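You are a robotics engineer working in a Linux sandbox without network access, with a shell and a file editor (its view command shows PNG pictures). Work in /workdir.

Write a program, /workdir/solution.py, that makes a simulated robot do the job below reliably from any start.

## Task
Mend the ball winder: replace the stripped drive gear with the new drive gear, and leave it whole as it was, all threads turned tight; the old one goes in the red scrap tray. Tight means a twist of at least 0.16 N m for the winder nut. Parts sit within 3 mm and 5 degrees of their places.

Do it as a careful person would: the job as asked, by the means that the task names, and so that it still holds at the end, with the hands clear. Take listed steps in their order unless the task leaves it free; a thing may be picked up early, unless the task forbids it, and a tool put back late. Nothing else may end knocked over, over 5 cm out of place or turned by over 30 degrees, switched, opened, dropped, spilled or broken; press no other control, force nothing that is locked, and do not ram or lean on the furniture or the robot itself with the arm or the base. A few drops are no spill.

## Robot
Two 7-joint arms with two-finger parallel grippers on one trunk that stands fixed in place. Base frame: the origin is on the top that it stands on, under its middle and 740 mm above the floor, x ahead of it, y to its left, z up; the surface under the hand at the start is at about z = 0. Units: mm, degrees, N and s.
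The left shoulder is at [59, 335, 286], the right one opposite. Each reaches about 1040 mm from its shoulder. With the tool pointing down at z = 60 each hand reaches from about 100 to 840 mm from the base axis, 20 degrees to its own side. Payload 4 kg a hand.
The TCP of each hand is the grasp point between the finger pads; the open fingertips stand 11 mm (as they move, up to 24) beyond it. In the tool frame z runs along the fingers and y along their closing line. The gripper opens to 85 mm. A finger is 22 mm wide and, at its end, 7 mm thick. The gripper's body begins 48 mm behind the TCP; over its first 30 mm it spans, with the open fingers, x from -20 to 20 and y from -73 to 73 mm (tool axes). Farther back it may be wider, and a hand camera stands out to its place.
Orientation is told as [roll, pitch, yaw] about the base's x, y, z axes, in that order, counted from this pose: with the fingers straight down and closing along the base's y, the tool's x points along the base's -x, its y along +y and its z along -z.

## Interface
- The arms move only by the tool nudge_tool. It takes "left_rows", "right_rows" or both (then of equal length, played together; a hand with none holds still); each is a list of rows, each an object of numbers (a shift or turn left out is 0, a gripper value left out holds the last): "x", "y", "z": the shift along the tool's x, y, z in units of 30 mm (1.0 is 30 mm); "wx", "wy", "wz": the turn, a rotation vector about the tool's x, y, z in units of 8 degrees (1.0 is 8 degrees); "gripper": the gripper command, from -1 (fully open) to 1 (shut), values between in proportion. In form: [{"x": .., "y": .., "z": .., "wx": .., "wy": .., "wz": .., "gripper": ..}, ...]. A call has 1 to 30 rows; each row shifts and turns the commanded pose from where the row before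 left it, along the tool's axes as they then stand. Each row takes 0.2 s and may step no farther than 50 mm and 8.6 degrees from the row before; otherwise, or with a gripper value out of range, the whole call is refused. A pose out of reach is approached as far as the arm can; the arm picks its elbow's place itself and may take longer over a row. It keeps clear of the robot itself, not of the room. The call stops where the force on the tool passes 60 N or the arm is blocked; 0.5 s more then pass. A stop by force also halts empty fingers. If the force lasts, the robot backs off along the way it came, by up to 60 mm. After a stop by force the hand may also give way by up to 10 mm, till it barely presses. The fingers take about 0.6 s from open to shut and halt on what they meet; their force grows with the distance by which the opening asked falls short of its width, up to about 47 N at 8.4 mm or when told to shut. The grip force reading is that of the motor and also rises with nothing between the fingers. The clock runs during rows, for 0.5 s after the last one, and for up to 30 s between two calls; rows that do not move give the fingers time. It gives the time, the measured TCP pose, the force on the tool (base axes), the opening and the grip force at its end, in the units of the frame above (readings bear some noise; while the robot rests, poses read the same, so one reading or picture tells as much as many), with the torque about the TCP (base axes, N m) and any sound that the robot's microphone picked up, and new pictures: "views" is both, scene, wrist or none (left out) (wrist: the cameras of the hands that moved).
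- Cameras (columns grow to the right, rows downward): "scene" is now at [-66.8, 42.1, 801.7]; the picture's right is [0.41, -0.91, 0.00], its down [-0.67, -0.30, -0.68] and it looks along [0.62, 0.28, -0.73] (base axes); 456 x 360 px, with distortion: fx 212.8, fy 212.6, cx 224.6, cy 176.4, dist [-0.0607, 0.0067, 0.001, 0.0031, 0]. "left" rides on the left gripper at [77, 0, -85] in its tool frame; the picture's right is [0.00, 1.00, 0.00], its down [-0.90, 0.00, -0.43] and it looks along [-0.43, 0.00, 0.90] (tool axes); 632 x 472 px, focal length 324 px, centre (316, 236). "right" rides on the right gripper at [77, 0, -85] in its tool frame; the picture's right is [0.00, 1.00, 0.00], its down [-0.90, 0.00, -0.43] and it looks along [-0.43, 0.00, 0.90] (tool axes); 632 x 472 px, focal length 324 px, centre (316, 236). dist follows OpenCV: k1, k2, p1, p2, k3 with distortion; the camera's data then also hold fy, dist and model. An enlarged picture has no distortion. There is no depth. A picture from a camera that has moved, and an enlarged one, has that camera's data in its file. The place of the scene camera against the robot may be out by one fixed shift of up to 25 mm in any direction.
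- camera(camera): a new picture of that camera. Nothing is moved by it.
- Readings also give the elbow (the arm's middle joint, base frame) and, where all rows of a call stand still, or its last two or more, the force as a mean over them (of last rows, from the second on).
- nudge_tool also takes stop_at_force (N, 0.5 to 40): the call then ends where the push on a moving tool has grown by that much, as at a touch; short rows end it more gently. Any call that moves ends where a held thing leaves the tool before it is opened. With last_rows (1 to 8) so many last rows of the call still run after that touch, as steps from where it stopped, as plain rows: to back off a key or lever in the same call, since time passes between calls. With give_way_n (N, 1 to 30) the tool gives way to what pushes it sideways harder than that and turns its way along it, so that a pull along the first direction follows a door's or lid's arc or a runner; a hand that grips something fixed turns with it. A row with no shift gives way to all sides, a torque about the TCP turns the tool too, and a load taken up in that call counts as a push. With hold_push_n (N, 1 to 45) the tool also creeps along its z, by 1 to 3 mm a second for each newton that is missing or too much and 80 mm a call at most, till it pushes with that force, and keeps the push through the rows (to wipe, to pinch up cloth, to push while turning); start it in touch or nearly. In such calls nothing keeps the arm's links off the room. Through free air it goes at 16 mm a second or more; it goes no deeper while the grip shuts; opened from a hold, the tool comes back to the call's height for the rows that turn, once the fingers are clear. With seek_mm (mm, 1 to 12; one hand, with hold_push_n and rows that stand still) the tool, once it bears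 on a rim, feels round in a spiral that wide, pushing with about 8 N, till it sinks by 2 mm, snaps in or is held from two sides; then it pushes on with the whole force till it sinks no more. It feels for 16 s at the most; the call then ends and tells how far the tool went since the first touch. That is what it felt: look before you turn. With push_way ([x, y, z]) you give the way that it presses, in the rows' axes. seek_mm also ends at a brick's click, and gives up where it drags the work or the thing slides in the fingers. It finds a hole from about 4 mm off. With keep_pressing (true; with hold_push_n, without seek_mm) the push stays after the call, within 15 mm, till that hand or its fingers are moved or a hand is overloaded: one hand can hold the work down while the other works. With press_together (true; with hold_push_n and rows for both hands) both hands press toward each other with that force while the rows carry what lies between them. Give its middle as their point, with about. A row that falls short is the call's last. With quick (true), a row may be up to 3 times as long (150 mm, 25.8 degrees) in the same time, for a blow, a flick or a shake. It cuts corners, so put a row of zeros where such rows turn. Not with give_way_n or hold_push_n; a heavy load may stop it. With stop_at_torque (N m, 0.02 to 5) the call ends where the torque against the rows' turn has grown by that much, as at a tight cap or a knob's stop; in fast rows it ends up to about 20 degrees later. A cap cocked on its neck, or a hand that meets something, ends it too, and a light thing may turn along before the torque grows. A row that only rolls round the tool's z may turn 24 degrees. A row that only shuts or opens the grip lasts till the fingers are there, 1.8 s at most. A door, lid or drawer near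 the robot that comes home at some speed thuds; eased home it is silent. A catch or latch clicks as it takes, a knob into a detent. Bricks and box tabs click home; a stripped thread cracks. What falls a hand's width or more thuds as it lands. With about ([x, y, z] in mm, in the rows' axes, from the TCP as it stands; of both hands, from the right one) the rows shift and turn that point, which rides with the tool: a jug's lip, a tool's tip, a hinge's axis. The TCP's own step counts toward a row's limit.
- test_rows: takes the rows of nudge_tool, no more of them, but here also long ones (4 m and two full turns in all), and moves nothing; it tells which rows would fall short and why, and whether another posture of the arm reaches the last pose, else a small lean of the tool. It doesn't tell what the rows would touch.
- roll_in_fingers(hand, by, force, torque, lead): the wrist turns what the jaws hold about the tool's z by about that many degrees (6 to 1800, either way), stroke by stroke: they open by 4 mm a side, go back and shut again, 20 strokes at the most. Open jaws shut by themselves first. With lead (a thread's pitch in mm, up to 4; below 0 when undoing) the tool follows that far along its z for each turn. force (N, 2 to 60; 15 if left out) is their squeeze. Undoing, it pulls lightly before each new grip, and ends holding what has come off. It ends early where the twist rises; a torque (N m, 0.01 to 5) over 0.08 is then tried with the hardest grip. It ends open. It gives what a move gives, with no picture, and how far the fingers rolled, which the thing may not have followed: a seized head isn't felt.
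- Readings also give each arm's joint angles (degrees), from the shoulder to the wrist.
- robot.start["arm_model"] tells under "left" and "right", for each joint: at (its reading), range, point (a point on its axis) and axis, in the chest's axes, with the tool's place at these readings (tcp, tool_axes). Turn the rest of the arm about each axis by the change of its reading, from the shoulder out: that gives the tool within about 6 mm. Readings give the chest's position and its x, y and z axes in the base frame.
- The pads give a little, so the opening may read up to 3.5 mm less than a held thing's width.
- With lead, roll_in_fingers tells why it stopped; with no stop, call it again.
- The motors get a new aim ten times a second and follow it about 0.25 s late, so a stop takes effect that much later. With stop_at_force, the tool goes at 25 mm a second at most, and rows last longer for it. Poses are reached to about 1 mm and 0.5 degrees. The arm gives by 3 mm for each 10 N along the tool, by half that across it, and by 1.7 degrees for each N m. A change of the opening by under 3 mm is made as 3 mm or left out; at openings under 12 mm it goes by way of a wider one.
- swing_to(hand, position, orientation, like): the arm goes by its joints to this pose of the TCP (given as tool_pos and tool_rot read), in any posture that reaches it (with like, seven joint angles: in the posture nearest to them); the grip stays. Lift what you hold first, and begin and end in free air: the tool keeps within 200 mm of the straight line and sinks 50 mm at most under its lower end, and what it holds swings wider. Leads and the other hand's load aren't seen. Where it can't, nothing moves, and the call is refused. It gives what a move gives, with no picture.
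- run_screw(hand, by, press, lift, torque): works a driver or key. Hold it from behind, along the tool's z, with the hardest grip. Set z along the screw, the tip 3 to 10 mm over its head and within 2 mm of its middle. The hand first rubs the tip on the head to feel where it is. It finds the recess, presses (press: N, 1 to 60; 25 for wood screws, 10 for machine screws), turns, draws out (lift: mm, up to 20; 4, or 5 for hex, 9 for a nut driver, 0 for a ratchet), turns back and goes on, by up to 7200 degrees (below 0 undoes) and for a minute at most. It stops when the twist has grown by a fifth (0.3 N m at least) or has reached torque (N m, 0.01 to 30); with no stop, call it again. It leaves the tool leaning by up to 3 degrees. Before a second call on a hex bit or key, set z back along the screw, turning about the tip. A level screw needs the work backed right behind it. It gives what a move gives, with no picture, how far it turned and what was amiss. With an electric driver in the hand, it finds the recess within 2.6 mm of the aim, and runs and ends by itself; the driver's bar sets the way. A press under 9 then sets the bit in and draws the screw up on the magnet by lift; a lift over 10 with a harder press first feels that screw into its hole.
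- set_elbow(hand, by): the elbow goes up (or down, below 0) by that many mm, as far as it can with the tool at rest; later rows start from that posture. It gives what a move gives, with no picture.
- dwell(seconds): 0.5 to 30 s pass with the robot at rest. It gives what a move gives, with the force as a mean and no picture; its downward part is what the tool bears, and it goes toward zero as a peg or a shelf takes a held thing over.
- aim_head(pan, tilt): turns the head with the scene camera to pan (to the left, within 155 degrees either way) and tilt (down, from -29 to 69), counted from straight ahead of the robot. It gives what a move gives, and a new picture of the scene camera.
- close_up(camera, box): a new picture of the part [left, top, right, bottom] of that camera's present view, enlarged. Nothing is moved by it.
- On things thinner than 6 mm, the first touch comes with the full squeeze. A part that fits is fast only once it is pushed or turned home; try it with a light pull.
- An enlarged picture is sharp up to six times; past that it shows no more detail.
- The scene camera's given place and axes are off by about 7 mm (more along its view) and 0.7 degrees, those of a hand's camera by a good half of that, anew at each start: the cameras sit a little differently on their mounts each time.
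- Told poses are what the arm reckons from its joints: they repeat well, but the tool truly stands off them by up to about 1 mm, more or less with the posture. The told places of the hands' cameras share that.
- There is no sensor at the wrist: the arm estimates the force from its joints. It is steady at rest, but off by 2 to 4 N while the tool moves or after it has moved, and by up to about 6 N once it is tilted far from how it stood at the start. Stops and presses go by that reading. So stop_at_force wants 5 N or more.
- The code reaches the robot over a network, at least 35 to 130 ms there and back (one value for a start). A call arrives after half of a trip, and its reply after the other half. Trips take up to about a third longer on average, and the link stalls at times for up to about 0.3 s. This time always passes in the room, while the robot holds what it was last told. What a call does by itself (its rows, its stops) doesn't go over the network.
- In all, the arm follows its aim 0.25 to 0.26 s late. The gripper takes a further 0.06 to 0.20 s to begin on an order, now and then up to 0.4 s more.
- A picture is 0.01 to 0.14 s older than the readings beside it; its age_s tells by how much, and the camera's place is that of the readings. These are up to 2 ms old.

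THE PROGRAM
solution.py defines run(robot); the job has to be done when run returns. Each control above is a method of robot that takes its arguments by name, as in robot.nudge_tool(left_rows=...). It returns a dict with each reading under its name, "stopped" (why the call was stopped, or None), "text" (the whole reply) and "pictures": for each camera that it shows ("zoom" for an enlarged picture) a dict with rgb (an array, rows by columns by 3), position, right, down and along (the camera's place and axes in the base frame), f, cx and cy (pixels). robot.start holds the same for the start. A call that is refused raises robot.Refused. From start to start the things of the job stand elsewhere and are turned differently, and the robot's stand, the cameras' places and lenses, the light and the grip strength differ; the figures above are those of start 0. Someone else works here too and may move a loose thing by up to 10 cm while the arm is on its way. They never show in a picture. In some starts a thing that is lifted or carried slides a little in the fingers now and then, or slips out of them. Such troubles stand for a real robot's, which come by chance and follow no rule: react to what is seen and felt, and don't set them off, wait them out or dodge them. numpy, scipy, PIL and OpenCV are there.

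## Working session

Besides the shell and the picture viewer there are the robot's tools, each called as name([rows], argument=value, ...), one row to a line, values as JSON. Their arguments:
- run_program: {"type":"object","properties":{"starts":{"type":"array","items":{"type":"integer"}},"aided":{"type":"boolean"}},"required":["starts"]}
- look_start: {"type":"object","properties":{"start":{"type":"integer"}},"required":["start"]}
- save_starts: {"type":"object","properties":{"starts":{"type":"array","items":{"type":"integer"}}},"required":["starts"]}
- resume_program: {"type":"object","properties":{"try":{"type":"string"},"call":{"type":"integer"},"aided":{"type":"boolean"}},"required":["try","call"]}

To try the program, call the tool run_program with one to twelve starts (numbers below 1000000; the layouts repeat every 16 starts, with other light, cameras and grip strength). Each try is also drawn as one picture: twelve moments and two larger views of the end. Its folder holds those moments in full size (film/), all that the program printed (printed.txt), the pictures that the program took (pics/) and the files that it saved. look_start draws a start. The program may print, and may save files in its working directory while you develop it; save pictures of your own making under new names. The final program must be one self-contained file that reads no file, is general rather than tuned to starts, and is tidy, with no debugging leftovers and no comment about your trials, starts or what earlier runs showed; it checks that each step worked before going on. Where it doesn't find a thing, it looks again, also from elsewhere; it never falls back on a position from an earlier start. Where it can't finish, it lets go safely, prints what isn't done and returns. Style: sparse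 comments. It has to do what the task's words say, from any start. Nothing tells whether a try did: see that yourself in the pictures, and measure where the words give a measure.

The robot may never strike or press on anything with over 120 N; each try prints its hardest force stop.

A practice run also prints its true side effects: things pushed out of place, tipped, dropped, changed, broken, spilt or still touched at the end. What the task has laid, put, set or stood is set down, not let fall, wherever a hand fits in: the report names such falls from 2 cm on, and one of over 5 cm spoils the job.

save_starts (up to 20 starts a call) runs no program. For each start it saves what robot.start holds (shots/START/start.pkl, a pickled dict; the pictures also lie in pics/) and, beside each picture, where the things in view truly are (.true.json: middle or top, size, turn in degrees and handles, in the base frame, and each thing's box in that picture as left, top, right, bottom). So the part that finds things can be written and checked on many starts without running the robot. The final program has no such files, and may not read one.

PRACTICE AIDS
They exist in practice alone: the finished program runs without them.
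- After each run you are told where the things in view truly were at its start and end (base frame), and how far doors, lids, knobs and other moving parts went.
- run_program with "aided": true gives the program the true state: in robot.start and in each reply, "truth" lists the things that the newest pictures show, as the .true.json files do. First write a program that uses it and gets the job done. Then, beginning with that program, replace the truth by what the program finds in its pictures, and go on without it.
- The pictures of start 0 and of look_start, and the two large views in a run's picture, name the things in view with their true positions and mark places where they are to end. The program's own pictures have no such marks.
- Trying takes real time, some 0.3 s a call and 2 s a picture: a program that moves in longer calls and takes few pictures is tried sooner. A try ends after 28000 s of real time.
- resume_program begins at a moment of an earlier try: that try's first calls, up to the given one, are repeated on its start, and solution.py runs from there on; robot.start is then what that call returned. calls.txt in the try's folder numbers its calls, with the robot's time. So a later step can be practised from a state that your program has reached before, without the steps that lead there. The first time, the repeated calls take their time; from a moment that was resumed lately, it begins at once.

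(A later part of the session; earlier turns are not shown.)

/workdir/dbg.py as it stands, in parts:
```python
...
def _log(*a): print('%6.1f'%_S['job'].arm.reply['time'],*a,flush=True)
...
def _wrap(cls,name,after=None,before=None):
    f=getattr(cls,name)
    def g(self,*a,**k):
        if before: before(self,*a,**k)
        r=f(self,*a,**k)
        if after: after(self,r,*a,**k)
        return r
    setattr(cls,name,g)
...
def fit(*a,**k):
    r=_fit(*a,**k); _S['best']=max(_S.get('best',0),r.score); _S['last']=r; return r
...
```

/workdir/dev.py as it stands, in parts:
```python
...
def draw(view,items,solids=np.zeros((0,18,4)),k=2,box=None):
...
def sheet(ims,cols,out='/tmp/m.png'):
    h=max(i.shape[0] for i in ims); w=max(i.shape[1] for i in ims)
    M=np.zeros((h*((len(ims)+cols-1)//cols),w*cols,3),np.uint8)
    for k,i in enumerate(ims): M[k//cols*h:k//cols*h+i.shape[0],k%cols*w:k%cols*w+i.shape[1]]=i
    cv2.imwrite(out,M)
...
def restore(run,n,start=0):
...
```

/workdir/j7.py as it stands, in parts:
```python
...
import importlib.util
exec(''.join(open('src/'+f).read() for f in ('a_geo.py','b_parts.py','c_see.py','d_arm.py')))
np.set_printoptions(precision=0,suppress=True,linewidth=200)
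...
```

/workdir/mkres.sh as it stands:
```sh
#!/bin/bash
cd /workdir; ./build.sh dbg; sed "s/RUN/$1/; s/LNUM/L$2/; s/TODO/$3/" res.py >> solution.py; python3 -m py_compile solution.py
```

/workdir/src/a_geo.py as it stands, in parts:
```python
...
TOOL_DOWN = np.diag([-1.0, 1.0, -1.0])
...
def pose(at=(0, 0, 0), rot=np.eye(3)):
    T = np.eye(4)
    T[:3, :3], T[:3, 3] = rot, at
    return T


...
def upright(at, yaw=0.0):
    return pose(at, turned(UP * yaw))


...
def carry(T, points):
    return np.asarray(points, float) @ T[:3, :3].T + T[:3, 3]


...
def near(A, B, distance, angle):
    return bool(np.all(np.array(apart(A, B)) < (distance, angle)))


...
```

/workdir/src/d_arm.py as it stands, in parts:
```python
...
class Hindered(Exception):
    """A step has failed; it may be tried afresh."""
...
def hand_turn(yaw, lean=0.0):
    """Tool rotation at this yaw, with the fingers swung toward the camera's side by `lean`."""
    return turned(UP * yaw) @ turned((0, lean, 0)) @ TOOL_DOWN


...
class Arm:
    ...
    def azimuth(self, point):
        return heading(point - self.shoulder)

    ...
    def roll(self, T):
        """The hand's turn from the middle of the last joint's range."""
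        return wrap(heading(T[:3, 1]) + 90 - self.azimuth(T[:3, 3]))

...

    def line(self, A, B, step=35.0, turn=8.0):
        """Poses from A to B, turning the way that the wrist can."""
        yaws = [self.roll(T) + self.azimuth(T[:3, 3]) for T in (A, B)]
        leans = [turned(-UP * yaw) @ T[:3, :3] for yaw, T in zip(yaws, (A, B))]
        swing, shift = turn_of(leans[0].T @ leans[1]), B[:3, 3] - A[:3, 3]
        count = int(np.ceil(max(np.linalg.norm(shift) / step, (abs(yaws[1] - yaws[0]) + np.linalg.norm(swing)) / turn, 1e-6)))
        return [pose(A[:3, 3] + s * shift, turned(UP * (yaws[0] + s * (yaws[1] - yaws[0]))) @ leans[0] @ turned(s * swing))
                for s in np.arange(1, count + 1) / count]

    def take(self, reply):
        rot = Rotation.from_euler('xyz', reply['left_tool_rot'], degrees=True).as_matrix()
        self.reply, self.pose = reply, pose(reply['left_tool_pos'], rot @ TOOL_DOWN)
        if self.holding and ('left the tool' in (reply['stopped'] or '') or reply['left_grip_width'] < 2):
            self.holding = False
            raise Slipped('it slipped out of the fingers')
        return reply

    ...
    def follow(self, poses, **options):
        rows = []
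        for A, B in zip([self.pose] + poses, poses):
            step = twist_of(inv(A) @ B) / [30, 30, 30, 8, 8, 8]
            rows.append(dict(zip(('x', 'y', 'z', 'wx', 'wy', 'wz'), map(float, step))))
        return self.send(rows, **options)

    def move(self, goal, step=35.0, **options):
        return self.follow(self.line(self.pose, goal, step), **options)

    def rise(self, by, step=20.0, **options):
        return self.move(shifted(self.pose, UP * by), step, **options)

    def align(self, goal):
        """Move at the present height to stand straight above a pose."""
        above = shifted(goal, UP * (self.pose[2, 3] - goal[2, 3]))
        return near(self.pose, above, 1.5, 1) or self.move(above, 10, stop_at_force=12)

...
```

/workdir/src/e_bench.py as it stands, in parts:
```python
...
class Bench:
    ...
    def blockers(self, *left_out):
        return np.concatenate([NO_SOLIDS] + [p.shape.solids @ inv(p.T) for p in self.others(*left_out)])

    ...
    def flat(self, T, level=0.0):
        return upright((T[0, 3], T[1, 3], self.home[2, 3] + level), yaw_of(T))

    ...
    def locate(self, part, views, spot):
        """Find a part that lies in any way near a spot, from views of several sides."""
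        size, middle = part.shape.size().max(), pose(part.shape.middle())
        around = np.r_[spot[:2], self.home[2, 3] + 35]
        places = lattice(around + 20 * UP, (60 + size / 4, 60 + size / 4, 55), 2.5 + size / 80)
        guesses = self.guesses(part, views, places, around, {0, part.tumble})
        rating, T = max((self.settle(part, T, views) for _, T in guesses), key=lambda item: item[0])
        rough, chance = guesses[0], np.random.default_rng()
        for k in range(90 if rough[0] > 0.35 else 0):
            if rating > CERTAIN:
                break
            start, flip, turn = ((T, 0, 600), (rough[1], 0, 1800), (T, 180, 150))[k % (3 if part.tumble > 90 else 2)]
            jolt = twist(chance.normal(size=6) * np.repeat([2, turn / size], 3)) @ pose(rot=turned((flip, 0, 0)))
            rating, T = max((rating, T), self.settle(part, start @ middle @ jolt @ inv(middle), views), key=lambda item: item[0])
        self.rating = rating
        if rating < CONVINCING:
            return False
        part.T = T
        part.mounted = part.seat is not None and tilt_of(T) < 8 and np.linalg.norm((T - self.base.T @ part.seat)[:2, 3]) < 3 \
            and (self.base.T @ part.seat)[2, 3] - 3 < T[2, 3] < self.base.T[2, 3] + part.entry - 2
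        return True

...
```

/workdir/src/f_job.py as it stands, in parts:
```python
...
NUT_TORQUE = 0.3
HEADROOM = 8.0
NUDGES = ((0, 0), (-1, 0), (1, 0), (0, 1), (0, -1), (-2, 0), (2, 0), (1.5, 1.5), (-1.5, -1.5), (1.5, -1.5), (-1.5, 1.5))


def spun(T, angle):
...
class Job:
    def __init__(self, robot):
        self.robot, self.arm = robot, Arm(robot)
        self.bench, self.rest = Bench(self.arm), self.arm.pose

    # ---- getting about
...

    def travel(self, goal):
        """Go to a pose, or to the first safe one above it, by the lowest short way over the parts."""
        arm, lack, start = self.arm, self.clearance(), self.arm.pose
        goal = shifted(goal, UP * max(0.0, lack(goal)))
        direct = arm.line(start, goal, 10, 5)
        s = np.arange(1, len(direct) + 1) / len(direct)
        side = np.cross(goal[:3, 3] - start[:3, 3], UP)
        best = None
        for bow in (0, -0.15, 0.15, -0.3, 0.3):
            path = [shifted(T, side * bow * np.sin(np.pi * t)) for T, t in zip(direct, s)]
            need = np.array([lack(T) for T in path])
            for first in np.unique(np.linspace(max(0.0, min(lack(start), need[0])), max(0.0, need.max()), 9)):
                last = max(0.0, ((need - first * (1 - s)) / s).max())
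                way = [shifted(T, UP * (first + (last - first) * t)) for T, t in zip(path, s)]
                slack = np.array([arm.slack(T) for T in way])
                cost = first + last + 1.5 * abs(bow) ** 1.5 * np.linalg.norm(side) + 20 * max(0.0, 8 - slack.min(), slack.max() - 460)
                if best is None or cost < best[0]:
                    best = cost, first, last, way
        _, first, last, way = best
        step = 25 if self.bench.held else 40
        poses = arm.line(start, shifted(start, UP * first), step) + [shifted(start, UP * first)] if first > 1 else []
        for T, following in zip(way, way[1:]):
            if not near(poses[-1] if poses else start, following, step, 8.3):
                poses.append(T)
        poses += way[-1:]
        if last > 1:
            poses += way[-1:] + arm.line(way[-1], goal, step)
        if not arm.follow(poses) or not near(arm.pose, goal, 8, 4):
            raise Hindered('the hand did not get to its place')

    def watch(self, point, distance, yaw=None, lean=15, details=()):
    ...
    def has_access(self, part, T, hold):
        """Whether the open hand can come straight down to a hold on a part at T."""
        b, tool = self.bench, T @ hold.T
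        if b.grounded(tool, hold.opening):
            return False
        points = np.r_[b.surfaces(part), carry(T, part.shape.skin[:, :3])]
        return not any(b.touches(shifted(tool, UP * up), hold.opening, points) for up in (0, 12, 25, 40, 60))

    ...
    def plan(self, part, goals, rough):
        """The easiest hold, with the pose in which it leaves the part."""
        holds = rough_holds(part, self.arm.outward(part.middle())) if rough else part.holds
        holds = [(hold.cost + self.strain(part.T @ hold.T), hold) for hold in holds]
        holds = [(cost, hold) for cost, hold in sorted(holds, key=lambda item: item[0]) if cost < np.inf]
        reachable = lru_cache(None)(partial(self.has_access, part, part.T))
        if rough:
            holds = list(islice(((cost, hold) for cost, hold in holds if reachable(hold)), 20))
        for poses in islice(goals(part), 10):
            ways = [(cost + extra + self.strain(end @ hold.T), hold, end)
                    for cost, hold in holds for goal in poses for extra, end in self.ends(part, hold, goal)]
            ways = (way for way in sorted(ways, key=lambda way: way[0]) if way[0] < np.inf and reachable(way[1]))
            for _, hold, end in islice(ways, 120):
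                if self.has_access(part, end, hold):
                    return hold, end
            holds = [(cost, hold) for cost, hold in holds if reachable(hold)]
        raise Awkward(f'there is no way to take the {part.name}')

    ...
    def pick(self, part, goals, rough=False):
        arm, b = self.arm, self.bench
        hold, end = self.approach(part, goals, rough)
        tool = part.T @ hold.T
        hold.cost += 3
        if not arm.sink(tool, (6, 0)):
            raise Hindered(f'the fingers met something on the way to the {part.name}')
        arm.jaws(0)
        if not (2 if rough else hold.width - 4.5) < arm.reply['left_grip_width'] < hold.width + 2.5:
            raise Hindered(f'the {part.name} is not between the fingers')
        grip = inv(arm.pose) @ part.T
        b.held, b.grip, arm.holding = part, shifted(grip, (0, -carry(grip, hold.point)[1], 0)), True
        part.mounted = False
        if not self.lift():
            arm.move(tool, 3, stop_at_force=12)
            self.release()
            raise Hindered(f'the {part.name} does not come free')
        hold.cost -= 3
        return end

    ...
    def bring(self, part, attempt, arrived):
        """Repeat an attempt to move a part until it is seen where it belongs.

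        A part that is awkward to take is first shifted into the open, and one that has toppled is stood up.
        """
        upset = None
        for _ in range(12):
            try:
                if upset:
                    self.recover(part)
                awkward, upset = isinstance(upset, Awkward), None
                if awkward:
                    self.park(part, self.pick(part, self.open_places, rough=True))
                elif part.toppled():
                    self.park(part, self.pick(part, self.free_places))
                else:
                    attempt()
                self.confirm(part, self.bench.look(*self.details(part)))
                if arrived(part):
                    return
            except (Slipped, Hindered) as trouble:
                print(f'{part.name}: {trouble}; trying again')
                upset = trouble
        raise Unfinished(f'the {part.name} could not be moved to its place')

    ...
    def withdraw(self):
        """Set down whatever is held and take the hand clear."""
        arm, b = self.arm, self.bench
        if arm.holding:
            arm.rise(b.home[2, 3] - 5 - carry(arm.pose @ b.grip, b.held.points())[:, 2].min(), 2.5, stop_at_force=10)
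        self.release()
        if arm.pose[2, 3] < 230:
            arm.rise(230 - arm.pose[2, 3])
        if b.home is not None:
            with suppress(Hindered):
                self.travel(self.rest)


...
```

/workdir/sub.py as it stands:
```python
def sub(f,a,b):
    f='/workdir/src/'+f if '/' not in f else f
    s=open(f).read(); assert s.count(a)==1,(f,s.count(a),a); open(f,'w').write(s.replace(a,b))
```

```bash
cd /workdir && cat sub.py && python3 - <<'EOF'
exec(open('sub.py').read())
sub('e_bench.py',"        self.rating = rating\n","")
sub('d_arm.py','''    def line(self, A, B, step=35.0, turn=8.0):''','''    def twisted(self):
        """Whether the wrist has wound away from the elbow-up posture that all plans count on."""
        return abs(self.reply['left_joint angles'][6] + self.roll(self.pose)) > 75

    def line(self, A, B, step=35.0, turn=8.0):''')
sub('d_arm.py','''    def align(self, goal):''','''    def swing(self, goal):
        """Go by the joints to a pose in free air, ending with the elbow up."""
        angles = Rotation.from_matrix(goal[:3, :3] @ TOOL_DOWN).as_euler('xyz', degrees=True)
        like = np.array([-self.azimuth(goal[:3, 3]), 20, 0, 80, 0, 80, -self.roll(goal)])
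        with suppress(self.robot.Refused):
            self.take(self.robot.swing_to(hand='left', position=goal[:3, 3].tolist(), orientation=angles.tolist(), like=like.tolist()))

    def align(self, goal):''')
sub('f_job.py','''        self.bench, self.rest = Bench(self.arm), self.arm.pose
''','''        self.bench, self.hold = Bench(self.arm), None
''')
sub('f_job.py','''    def travel(self, goal):
        """Go to a pose, or to the first safe one above it, by the lowest short way over the parts."""
''','''    def route(self, goal):
        """The lowest short way over the parts to a pose, or to the first safe one above it."""
''')
sub('f_job.py','''        if not arm.follow(poses) or not near(arm.pose, goal, 8, 4):
            raise Hindered('the hand did not get to its place')
''','''        return poses

    def rest(self):
        """Take the hand up into free air, and unwind the arm there if need be."""
        arm, point = self.arm, carry(self.bench.home, REST)
        if arm.rise(max(5.0, CLEAR_HEIGHT - arm.pose[2, 3]), 30) and arm.move(pose(point, arm.pose[:3, :3])):
            arm.swing(pose(point, hand_turn(arm.azimuth(point) - 180)))

    def travel(self, goal):
        arm = self.arm
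        for unwind in (arm.twisted(), True):
            if unwind:
                self.rest()
            poses = self.route(goal)
            if not arm.follow(poses):
                break
            if near(arm.pose, poses[-1], 8, 4):
                return
        raise Hindered('the hand did not get to its place')
''')
sub('f_job.py','''"""Take the hand up into free air, and unwind the arm there if need be."""''','''"""Take the hand up into free air and unwind the arm there."""''')
sub('f_job.py','''HEADROOM = 8.0
''','''HEADROOM = 8.0
CLEAR_HEIGHT = 250.0
REST = (-150, 130, 370)
''')
sub('f_job.py','''        if arm.pose[2, 3] < 230:
            arm.rise(230 - arm.pose[2, 3])
        if b.home is not None:
            with suppress(Hindered):
                self.travel(self.rest)
''','''        if b.home is not None:
            self.rest()
''')
sub('f_job.py','''                if self.has_access(part, end, hold):
                    return hold, end
''','''                if self.has_access(part, end, hold):
                    self.hold = hold
                    return hold, end
''')
sub('f_job.py','''        hold.cost += 3
        if not arm.sink''','''        if not arm.sink''')
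sub('f_job.py','''        hold.cost -= 3
''','')
sub('f_job.py','''                upset = trouble
''','''                if self.hold and isinstance(trouble, Hindered):
                    self.hold.cost += 3
                upset, self.hold = trouble, None
''')
EOF
cat >> dbg.py <<'EOF'
_wrap(Job,'rest',before=lambda s:_log('REST from',s.arm.reply['left_joint angles']),after=lambda s,r:_log('   rested',s.arm.reply['left_joint angles'],s.arm.reply['text'][:150].replace('\n',' | ')))
EOF
./mkres.sh 026_start13 056 "job.put_on(b.bridge)"
```

```text
def sub(f,a,b):
    f='/workdir/src/'+f if '/' not in f else f
    s=open(f).read(); assert s.count(a)==1,(f,s.count(a),a); open(f,'w').write(s.replace(a,b))
1830 solution.py
```

resume_program(try="026_start13", call=340, aided=true)

```text
start 13: the program ran to its end; ended at 947 s after 146 calls; force stops 0; side effects: none; picture: runs/029_start13/film.png
truly, at the start (base frame, mm): new drive gear middle [914.0, 628.0, 34.0], turned 105.0 degrees; winder bridge middle [693.0, 453.0, 57.0], turned -135.0 degrees; winder crank middle [656.0, 415.0, 88.0], turned -135.0 degrees; winder bobbin middle [742.0, 502.0, 103.0], turned -135.0 degrees; winder nut middle [672.0, 431.0, 86.0], turned -135.0 degrees; stripped drive gear middle [672.0, 431.0, 54.0], turned -135.0 degrees; red scrap tray top [488.0, 247.0, 15.0], turned 45.0 degrees; winder board middle [651.0, 495.0, 11.0], turned -135.0 degrees; ball winder base middle [693.0, 453.0, 70.0], turned -135.0 degrees
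truly, at the end (base frame, mm): new drive gear middle [672.0, 431.0, 54.0], turned 135.0 degrees; winder bridge middle [694.0, 452.0, 57.0], turned -135.0 degrees; winder crank middle [545.0, 572.0, 34.0], turned -135.0 degrees; winder bobbin middle [658.0, 630.0, 49.0], turned 75.0 degrees; winder nut middle [579.0, 511.0, 19.0], turned -33.0 degrees; stripped drive gear middle [487.0, 246.0, 38.0], turned -99.0 degrees; red scrap tray top [487.0, 247.0, 15.0], turned 45.0 degrees; winder board middle [651.0, 495.0, 11.0], turned -135.0 degrees; ball winder base middle [693.0, 452.0, 70.0], turned -135.0 degrees; scrap tray middle [487.0, 247.0, 22.0], turned -135.0 degrees
                                                                                                                                                                                                                                                                                                                                                                                                                                                                                                                                                                                                                                                                                                                                                                                                                                                                                                                                                                                                                                                                                                                                                                                                                                                                                                                                                                                                                                                                                                                                                                                                                                                                                                                                                                                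                                                                                                                                                                                                                                                                                                                                                                                                                                                                                                                                                                                                                                                                                                                                                                                                                  .
```

```bash
cd /workdir && ls runs | tail -3 && cut -c1-230 runs/029_start13/printed.txt | head -120
```

```text
027_start13
028_start13
029_start13
 597.2 PUT_ON bridge 
 597.2 PICK bridge 
bridge: there is no way to take the bridge; trying again
 597.2 RECOVER bridge 
 597.2    release width 84.8
 599.9 FIND bridge 
 599.9 EXAMINE bridge 
 599.9 REST from [71.3, 89.5, 135.1, 126.0, 107.1, -81.8, -163.7]
 602.9    rested [56.8, 67.1, 139.7, 112.4, 112.8, -81.4, -150.3] time: 602.9 | left_tool_pos: [494.9, 437.9, 380.1] | left_tool_rot: [-0.1, 44.8, -134.9] | left_ft_force: [-2.7, 1.7, -0.2] | left_ft_torque: [-0.23, -0.23, -
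 606.2 LOOK L1 [-181.98  123.02  232.45] roll -0 slack 307 cpu 0.5
 606.2 REST from [45.5, 54.4, 112.0, 112.0, 117.2, -87.1, -115.1]
 624.9    rested [-13.3, 18.6, 1.1, 70.4, -0.2, 91.1, 1.2] time: 624.9 | left_tool_pos: [495.1, 438.5, 380.6] | left_tool_rot: [-0.1, -0.1, -166.8] | left_ft_force: [-1.3, 2.8, -2.1] | left_ft_torque: [-0.62, 0.09, -0
 629.5 LOOK L2 [-147.92  195.01  212.35] roll 114 slack 292 cpu 0.7
 634.6 LOOK L3 [-268.45   90.68  196.55] roll 46 slack 400 cpu 0.8
 634.6    winder 0.58 1827 [ 0.06 -0.37  0.38  0.01  0.07 -0.12]
 634.6    locate bridge True [-148.41   95.16   17.7   -52.23    2.4    -4.73] mounted False spot [-148.  100.] ERR [ 0.76 -0.1   0.72] yaw -0.1 tilt 53
 634.6 PICK bridge {'rough': True}
 634.6    plan bridge lean 52 w 33 slants 0 0 rolls 31 40 end [-250.    145.25   15.47  -52.27    0.06    0.03]
 668.9 LOOK L4 [-175.61  101.67   70.25] roll 32 slack 281 cpu 36.6
 668.9    conv bridge True score 0.66 seen 457 paint 0.90 share 0.76 [-148.75   95.05   17.27  -52.7     2.16   -4.83]
 668.9    measure bridge True [-148.75   95.05   17.27  -52.7     2.16   -4.83] ERR [ 0.4  -0.18  0.25] yaw -0.1 tilt 53
 671.0       moved True to z 35.4 err [-0.12 -0.22 -0.14] 0.40 F [0.2, 0.4, 0.1]
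 672.0       moved True to z 29.4 err [-0.12  0.48  0.06] 0.64 F [-1.2, -1.2, 0.4]
 674.9       moved True to z 55.1 err [ 0.5  -0.5   0.45] 0.14 F [-1.1, 0.3, -3.1]
 674.9 PARK bridge 
 678.6 LOOK L5 [-277.31  150.01   41.45] roll 40 slack 394 cpu 36.8
 678.6    held bridge False 0.14 change [0. 0. 0.] [0. 0. 0.] ERR [-0.23  0.01 -1.19] yaw 0.5 tilt 90
 681.6    lower gap 1.4 F [-2.6, 1.2, 6.7] lateral [-0.84 -1.51]
 681.6    release width 11.9
 685.7 LOOK L6 [-277.8   149.65   69.15] roll 40 slack 388 cpu 37.2
 685.7    conv bridge False score 0.12 seen 335 paint 0.30 share 0.76 [-254.81  145.96    0.08    0.      0.     -0.3 ]
 685.7    measure bridge False [-250.84  144.88    0.      0.      0.      0.  ] ERR [ -0.26  -4.57 -15.65] yaw -0.0 tilt 90
 685.7 FIND bridge 
 690.2 LOOK L7 [-281.34  167.75  284.05] roll 0 slack 346 cpu 37.3
 690.2    conv bridge False score 0.55 seen 117 paint 0.07 share 0.55 [-248.97 -107.22   -1.5     0.4    -0.08    0.05]
 690.2    conv bridge False score 0.52 seen 137 paint 0.06 share 0.62 [-266.06 -107.11   -1.35   -0.07   -0.55  179.96]
 690.2    search bridge False ERR [ -0.26  -4.57 -15.65] yaw -0.0 tilt 90
 690.2 EXAMINE bridge 
 704.7 LOOK L8 [-290.61  175.88  233.15] roll -0 slack 392 cpu 49.8
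 709.9 LOOK L9 [-257.89  245.54  213.05] roll 114 slack 386 cpu 50.0
 715.0 LOOK L10 [-366.75  129.4   204.95] roll 54 slack 414 cpu 50.1
 715.0    winder 0.60 820 [-0.27  0.31  0.79  0.01  0.04 -0.1 ]
 715.0    locate bridge True [-250.17  155.26   21.81   90.24   -0.23   -0.17] mounted False spot [-258.  150.] ERR [ 0.38 -0.18  0.13] yaw -0.3 tilt 90
 715.0 PICK bridge 
bridge: there is no way to take the bridge; trying again
 715.0 RECOVER bridge 
 715.0    release width 85.3
 747.5 FIND bridge 
 747.5 EXAMINE bridge 
 751.2 LOOK L11 [-281.98  174.05  232.45] roll -0 slack 387 cpu 86.8
 756.4 LOOK L12 [-250.39  245.54  213.45] roll 113 slack 379 cpu 87.0
 761.5 LOOK L13 [-358.12  127.99  205.95] roll 53 slack 411 cpu 87.1
 761.5    winder 0.62 856 [-0.75 -0.05  0.91  0.02  0.03 -0.2 ]
 761.5    locate bridge True [-250.51  155.13   21.79   90.28   -0.34   -0.12] mounted False spot [-250.  149.] ERR [ 0.04 -0.32  0.11] yaw -0.3 tilt 90
 761.5 PICK bridge {'rough': True}
 761.5    plan bridge lean 90 w 12 slants 0 33 rolls 37 -140 end [-250.    144.95   16.77   -0.1   -86.21 -157.87]
 796.0 LOOK L14 [-249.45  148.32   96.15] roll 37 slack 357 cpu 124.3
 796.0    conv bridge True score 0.75 seen 330 paint 0.91 share 0.87 [-249.55  155.48   18.31   91.49    1.04   -1.7 ]
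 796.0    measure bridge True [-249.55  155.48   18.31   91.49    1.04   -1.7 ] ERR [ 0.98  0.03 -3.5 ] yaw -0.4 tilt 90
 796.9       moved True to z 96.2 err [-0.25  0.07  0.  ] 0.14 F [-1.4, -1.2, 0.4]
 799.1       moved True to z 58.6 err [-0.55  0.07 -0.62] 0.11 F [-0.3, -0.1, 0.3]
 800.0       moved True to z 52.6 err [0.75 0.47 0.38] 0.14 F [-1.6, -0.9, 1.1]
 802.3       moved True to z 68.9 err [-0.3   0.1   0.53] 0.10 F [-2.7, -0.1, -2.7]
 802.3 PARK bridge 
 814.6 LOOK L15 [-250.93  130.99   63.25] roll -140 slack 241 cpu 124.6
 814.6    held bridge True 0.64 change [1.23 1.15 0.05] [ 1.12 -0.08  1.44] ERR [-2.15  2.66 -4.05] yaw -0.4 tilt 123
 815.7       moved True to z 63.3 err [ 0.01 -0.07 -0.4 ] 0.15 F [-0.7, -1.3, -0.6]
 817.6    lower gap -0.3 F [-2.0, -0.3, -0.1] lateral [ 0.05 -0.12]
 817.6    release width 11.9
 821.3 LOOK L16 [-250.29  129.93   91.95] roll -140 slack 237 cpu 124.9
 821.3    conv bridge False score 0.05 seen 347 paint 0.45 share 0.62 [-248.84  144.24    0.18   -0.11   -0.    179.4 ]
 821.3    measure bridge False [-250.05  144.72    0.     -0.     -0.   -179.87] ERR [-1.6  12.95 -0.65] yaw -0.9 tilt 180
 821.3 FIND bridge 
 832.0 LOOK L17 [-280.28  166.55  284.25] roll 0 slack 343 cpu 125.1
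 832.0    conv bridge True score 0.79 seen 216 paint 0.88 share 1.00 [-248.04  131.47   -0.44    0.01   -0.   -179.41]
 832.0    search bridge True ERR [ 0.41 -0.3  -1.09] yaw -0.4 tilt 180
 832.0 PICK bridge 
 832.0    plan bridge lean 12 w 42 slants 12 12 rolls -145 38 end [-0.73 -0.06 40.91  0.02  0.03 -0.2 ]
 841.5 LOOK L18 [-188.28  132.14   65.25] roll -145 slack 256 cpu 125.9
 841.5    conv bridge True score 0.77 seen 357 paint 0.81 share 0.72 [-246.81  131.8    -1.57   -0.01    0.02    0.64]
 841.5    measure bridge True [-246.81  131.8    -1.57   -0.01    0.02    0.64] ERR [ 1.64  0.03 -2.22] yaw 179.6 tilt 180
 841.5    plan bridge lean 0 w 42 slants 0 0 rolls 35 32 end [-0.73 -0.06 40.91  0.02  0.03 -0.2 ]
 851.7 LOOK L19 [-192.94  132.14   62.55] roll 35 slack 315 cpu 126.2
 851.7    conv bridge True score 0.71 seen 358 paint 0.90 share 0.86 [-249.08  131.35   -0.13   -0.19    0.01 -179.55]
 851.7    measure bridge True [-249.08  131.35   -0.13   -0.19    0.01 -179.55] ERR [-0.62 -0.43 -0.79] yaw -0.6 tilt 180
 851.7    plan bridge lean 12 w 42 slants 12 12 rolls -145 38 end [-0.73 -0.06 40.91  0.02  0.03 -0.2 ]
 862.0 LOOK L20 [-188.77  131.22   65.85] roll -145 slack 254 cpu 126.5
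 862.0    conv bridge True score 0.77 seen 357 paint 0.81 share 0.72 [-246.68  131.84   -1.62   -0.      0.04    0.55]
 862.0    measure bridge True [-246.68  131.84   -1.62   -0.      0.04    0.55] ERR [ 1.77  0.07 -2.27] yaw 179.5 tilt 180
 862.0    plan bridge lean 0 w 42 slants 0 0 rolls 35 32 end [-0.73 -0.06 40.91  0.02  0.03 -0.2 ]
 872.3 LOOK L21 [-192.31  132.78   62.05] roll 35 slack 313 cpu 126.8
 872.3    conv bridge True score 0.72 seen 355 paint 0.90 share 0.86 [-248.93  131.52   -0.38   -0.18    0.01 -179.51]
 872.3    measure bridge True [-248.93  131.52   -0.38   -0.18    0.01 -179.51] ERR [-0.46 -0.26 -1.04] yaw -0.5 tilt 180
 872.3    plan bridge lean 12 w 42 slants 12 12 rolls -145 38 end [-0.73 -0.06 40.91  0.02  0.03 -0.2 ]
 882.6 LOOK L22 [-189.48  131.79   65.85] roll -145 slack 256 cpu 127.1
 882.6    conv bridge True score 0.77 seen 360 paint 0.81 share 0.75 [-246.5   131.68   -1.5    -0.01    0.01    0.63]
 882.6    measure bridge True [-246.5   131.68   -1.5    -0.01    0.01    0.63] ERR [ 1.95 -0.09 -2.16] yaw 179.6 tilt 180
 882.6    plan bridge lean 0 w 42 slants 0 0 rolls 35 32 end [-0.73 -0.06 40.91  0.02  0.03 -0.2 ]
 892.8 LOOK L23 [-190.75  132.07   61.55] roll 35 slack 312 cpu 127.3
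 892.8    conv bridge True score 0.69 seen 371 paint 0.88 share 0.86 [-248.77  131.37   -0.57   -0.17    0.01 -179.45]
 892.8    measure bridge True [-248.77  131.37   -0.57   -0.17    0.01 -179.45] ERR [-0.31 -0.4  -1.22] yaw -0.5 tilt 180
 892.8    plan bridge lean 12 w 42 slants 12 12 rolls -145 38 end [-0.73 -0.06 40.91  0.02  0.03 -0.2 ]
bridge: the bridge keeps moving; trying again
 892.8 RECOVER bridge 
 892.8    release width 58.3
 895.6 FIND bridge 
 899.5 LOOK L24 [-278.09  155.87  283.05] roll -0 slack 340 cpu 127.6
 899.5    conv bridge True score 0.82 seen 214 paint 0.86 share 1.00 [-247.89  131.33   -0.5     0.03   -0.02 -179.39]
 899.5    search bridge True ERR [ 0.56 -0.44 -1.15] yaw -0.4 tilt 180
 899.5 PICK bridge 
 899.5    plan bridge lean 25 w 42 slants 25 25 rolls -145 38 end [-0.73 -0.06 40.91  0.02  0.03 -0.2 ]
 909.2 LOOK L25 [-186.23  132.07   65.45] roll -145 slack 199 cpu 128.5
 909.2    conv bridge True score 0.75 seen 396 paint 0.85 share 0.82 [-248.24  131.79   -0.56    0.09   -0.01 -179.37]
 909.2    measure bridge True [-248.24  131.79   -0.56    0.09   -0.01 -179.37] ERR [ 0.21  0.02 -1.21] yaw -0.4 tilt 180
 911.3       moved True to z 32.5 err [-0.6   0.72  0.68] 0.12 F [-0.3, 0.0, -0.5]
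 912.3       moved True to z 26.5 err [ 2.   -0.08  4.58] 0.74 F [-1.2, 0.1, 8.3]
 915.7       moved True to z 59.5 err [-3.3   0.1  -5.28] 0.68 F [0.6, 0.2, -3.1]
 915.7 INSTALL bridge 
 926.1 LOOK L26 [-65.77   0.37 126.45] roll 38 slack 221 cpu 128.8
 926.1    held bridge True 0.73 change [-0.44 -0.04  0.66] [-0.08  1.13 -0.09] ERR [-0.07  0.04 -1.33] yaw -0.2 tilt 180
```

View /workdir/runs/029_start13/film.png

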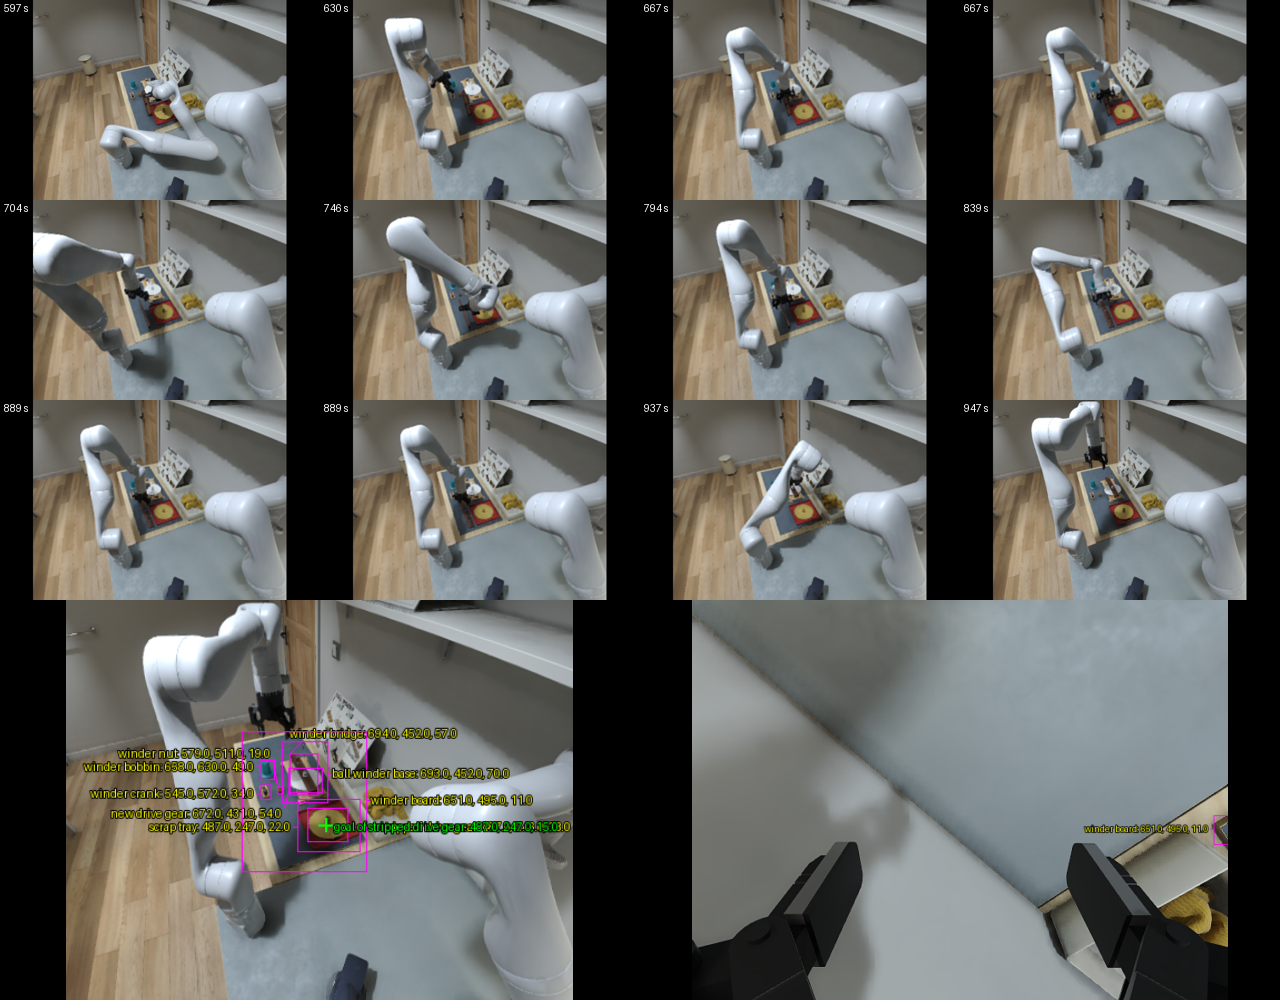

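```bash
cd /workdir && cut -c1-230 runs/029_start13/printed.txt | sed -n 120,150p; python3 -c "
import cv2,numpy as np
a=[cv2.imread('runs/029_start13/L%03d.jpg'%k) for k in (18,19,17,25)]
cv2.imwrite('/tmp/m.jpg',np.vstack([np.hstack(a[:2]),np.hstack(a[2:])]))"; cat dev.py
```

```text
 926.1    held bridge True 0.73 change [-0.44 -0.04  0.66] [-0.08  1.13 -0.09] ERR [-0.07  0.04 -1.33] yaw -0.2 tilt 180
 926.1    winder 0.61 392 [-0.   -0.51 -0.11  0.05 -0.01 -0.08]
 927.2       moved True to z 126.5 err [-0.63 -0.49  0.5 ] 0.54 F [0.2, 0.8, 0.0]
 929.5       moved True to z 91.6 err [0.57 0.71 0.04] 0.39 F [-0.5, 2.4, 1.1]
 930.3       moved True to z 88.1 err [-0.33 -0.19 -0.26] 0.40 F [-1.4, 0.1, 1.0]
 931.9    lower gap -0.7 F [0.3, 0.7, 0.3] lateral [-0.41  0.3 ]
 933.4    lower gap -0.4 F [-3.4, 1.6, 2.3] lateral [ 0.27 -0.05]
 933.4    release width 42.1
 937.0 LOOK L27 [-64.57  -0.55 112.85] roll 39 slack 219 cpu 128.9
 937.0    winder 0.62 1171 [-0.14 -0.63 -0.22  0.   -0.01  0.01]
 937.0    conv bridge True score 0.81 seen 378 paint 0.88 share 0.80 [ 0.32 -0.58 39.8  -0.09  0.15  0.05]
 937.0    measure bridge True [ 0.32 -0.58 39.8  -0.09  0.15  0.05] ERR [-0.15  0.52 -0.86] yaw 0.0 tilt 180
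 937.0    release width 58.1
 939.7 REST from [31.3, 42.7, 50.2, 91.2, -23.3, 40.5, -25.8]
 946.7    rested [-13.5, 18.6, 0.8, 70.5, 0.0, 90.9, 0.8] time: 946.7 | left_tool_pos: [495.3, 438.5, 380.3] | left_tool_rot: [-0.2, 0.0, -166.6] | left_ft_force: [0.6, 0.5, -2.3] | left_ft_torque: [-0.09, 0.23, 0.02
                                                                                                                                                                                                                                      
import sys, pickle, json, glob, os, time
for f in sorted(glob.glob('/workdir/src/[a-z]_*.py')): exec(compile(open(f).read(),f,'exec'))
np.set_printoptions(precision=2,suppress=True,linewidth=200)
WT=upright((693.0,452.55,11),45)
def Wp(u,v,z,yaw=0): return WT@upright((u,v,z-11),yaw)
def inW(T):
    t=inv(WT)@T; return np.r_[t[:3,3]+[0,0,11],turn_of(t[:3,:3])]
def cam_of(pc): return pose(pc['position'],np.c_[pc['right'],pc['down'],pc['along']])
def load(f,X=np.eye(4)):
    pc=pickle.load(open('/workdir/runs/'+f.replace('/','_start0/')+'.pkl','rb'))
    v=View(pc,cam_of(pc)@X); v.tool=pose(pc['tool_p'],pc['tool_R']); v.width=pc.get('width',85.3); v.truth=pc.get('truth'); v.name=f
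    return v
def draw(view,items,solids=np.zeros((0,18,4)),k=2,box=None):
    im=view.rgb.astype(np.uint8)[:,:,::-1]
    x0,y0,x1,y1=box or (0,0,*view.size)
    im=cv2.resize(im[y0:y1,x0:x1],None,fx=k,fy=k,interpolation=cv2.INTER_CUBIC)
    allsol=np.concatenate([solids]+[s.solids@inv(T) for s,T in items])
    cols=[(0,255,0),(255,0,255),(0,255,255),(255,255,0),(0,0,255),(255,128,0),(128,255,128),(255,255,255)]
    for i,(s,T) in enumerate(items):
        if not len(s.edges): continue
        _,px,_,_=outline(s,T,view,allsol,pitch=max(1.5,5/k))
        for p in px:
            q=((p-[x0,y0]+.5)*k-.5)
            cv2.circle(im,(int(round(q[0]*8)),int(round(q[1]*8))),5,cols[i%8],-1,cv2.LINE_AA,3)
    cv2.putText(im,getattr(view,'name',''),(3,12),0,.45,(0,255,255))
    return im
def sheet(ims,cols,out='/tmp/m.png'):
    h=max(i.shape[0] for i in ims); w=max(i.shape[1] for i in ims)
    M=np.zeros((h*((len(ims)+cols-1)//cols),w*cols,3),np.uint8)
    for k,i in enumerate(ims): M[k//cols*h:k//cols*h+i.shape[0],k%cols*w:k%cols*w+i.shape[1]]=i
    cv2.imwrite(out,M)
NONE=np.zeros((0,18,4))

class FakeRobot:
    def __init__(s,start=0): s.start=pickle.load(open('/workdir/shots/%d/start.pkl'%start,'rb'))
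def restore(run,n,start=0):
    d=pickle.load(open(glob.glob('/workdir/runs/%03d_*/L%03d.pkl'%(run,n))[0] if isinstance(run,int) else '/workdir/runs/%s/L%03d.pkl'%(run,n),'rb'))
    j=Job(FakeRobot(start)); b=j.bench; j.arm.take(d['reply'])
    for p in b.parts: p.T,p.mounted,p.seat=d['parts'][p.name]
    b.home,b.correction,b.light=d['home'],d['correction'],Light(*d['light'])
    b.held=next((p for p in b.parts if p.name==d['held']),None); b.grip=d['grip']
    for p in b.parts:
        if p.T is not None: p.T=twist(twist_of(p.T))
    if b.grip is not None: b.grip=twist(twist_of(b.grip))
    views=[View(v,v['camera'],hand_solids(j.arm.width)[:-1]@inv(j.arm.pose)) for v in d['views']]
    j.W=lambda T:twist_of(inv(b.home)@T)
    return j,b,views
```

View /tmp/m.jpg

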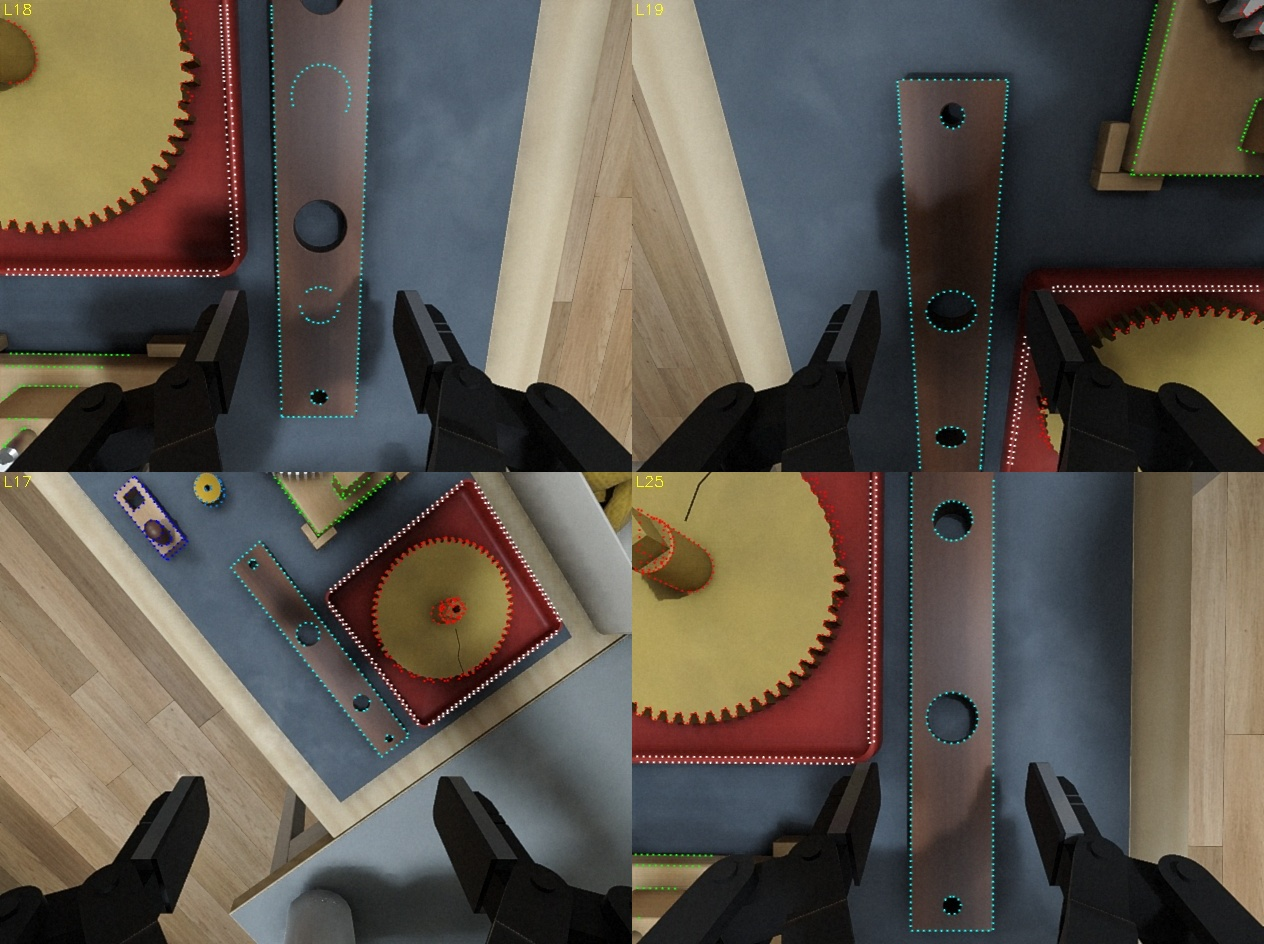

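```bash
cd /workdir && cat > /tmp/t.py <<'EOF'
exec(open('/workdir/dev.py').read())
j,b,views=restore('029_start13',18,13)
p=b.bridge
print(j.W(p.T))
for turn in (0,180):
  for reach in (4,3,2):
    f=fit(p.shape,b.flat(p.T)@upright((0,0,0),turn),views,b.blockers(p),(4,4,.6,.15,.15,4),reach)
    print(turn,reach,j.W(f.T),f.score,f.seen)
f=fit(p.shape,b.flat(p.T),views,b.blockers(p),(4,4,.6,.15,.15,4),4)
sheet([draw(views[0],[(p.shape,f.T)],views[0].hand,k=3,box=(220,0,420,472))],1)
EOF
python3 /tmp/t.py
```

```text
[-248.04  131.47   -0.44    0.01   -0.   -179.41]
0 4 [-248.02  131.78   -0.8     0.24   -0.02 -179.37] 0.7593899986758894 344.9776297421229
0 3 [-248.02  131.78   -0.8     0.24   -0.02 -179.37] 0.7587418960667188 344.93464593980775
0 2 [-248.02  131.78   -0.8     0.24   -0.02 -179.37] 0.7585807442944178 344.92039364192067
180 4 [-246.81  131.8    -1.57   -0.01    0.02    0.64] 0.7678229814326502 356.69583118139224
180 3 [-246.82  131.8    -1.57   -0.01    0.02    0.64] 0.7689904321073945 355.61441826162354
180 2 [-246.84  131.8    -1.55   -0.01    0.02    0.63] 0.768340262162717 356.04832251881544
```

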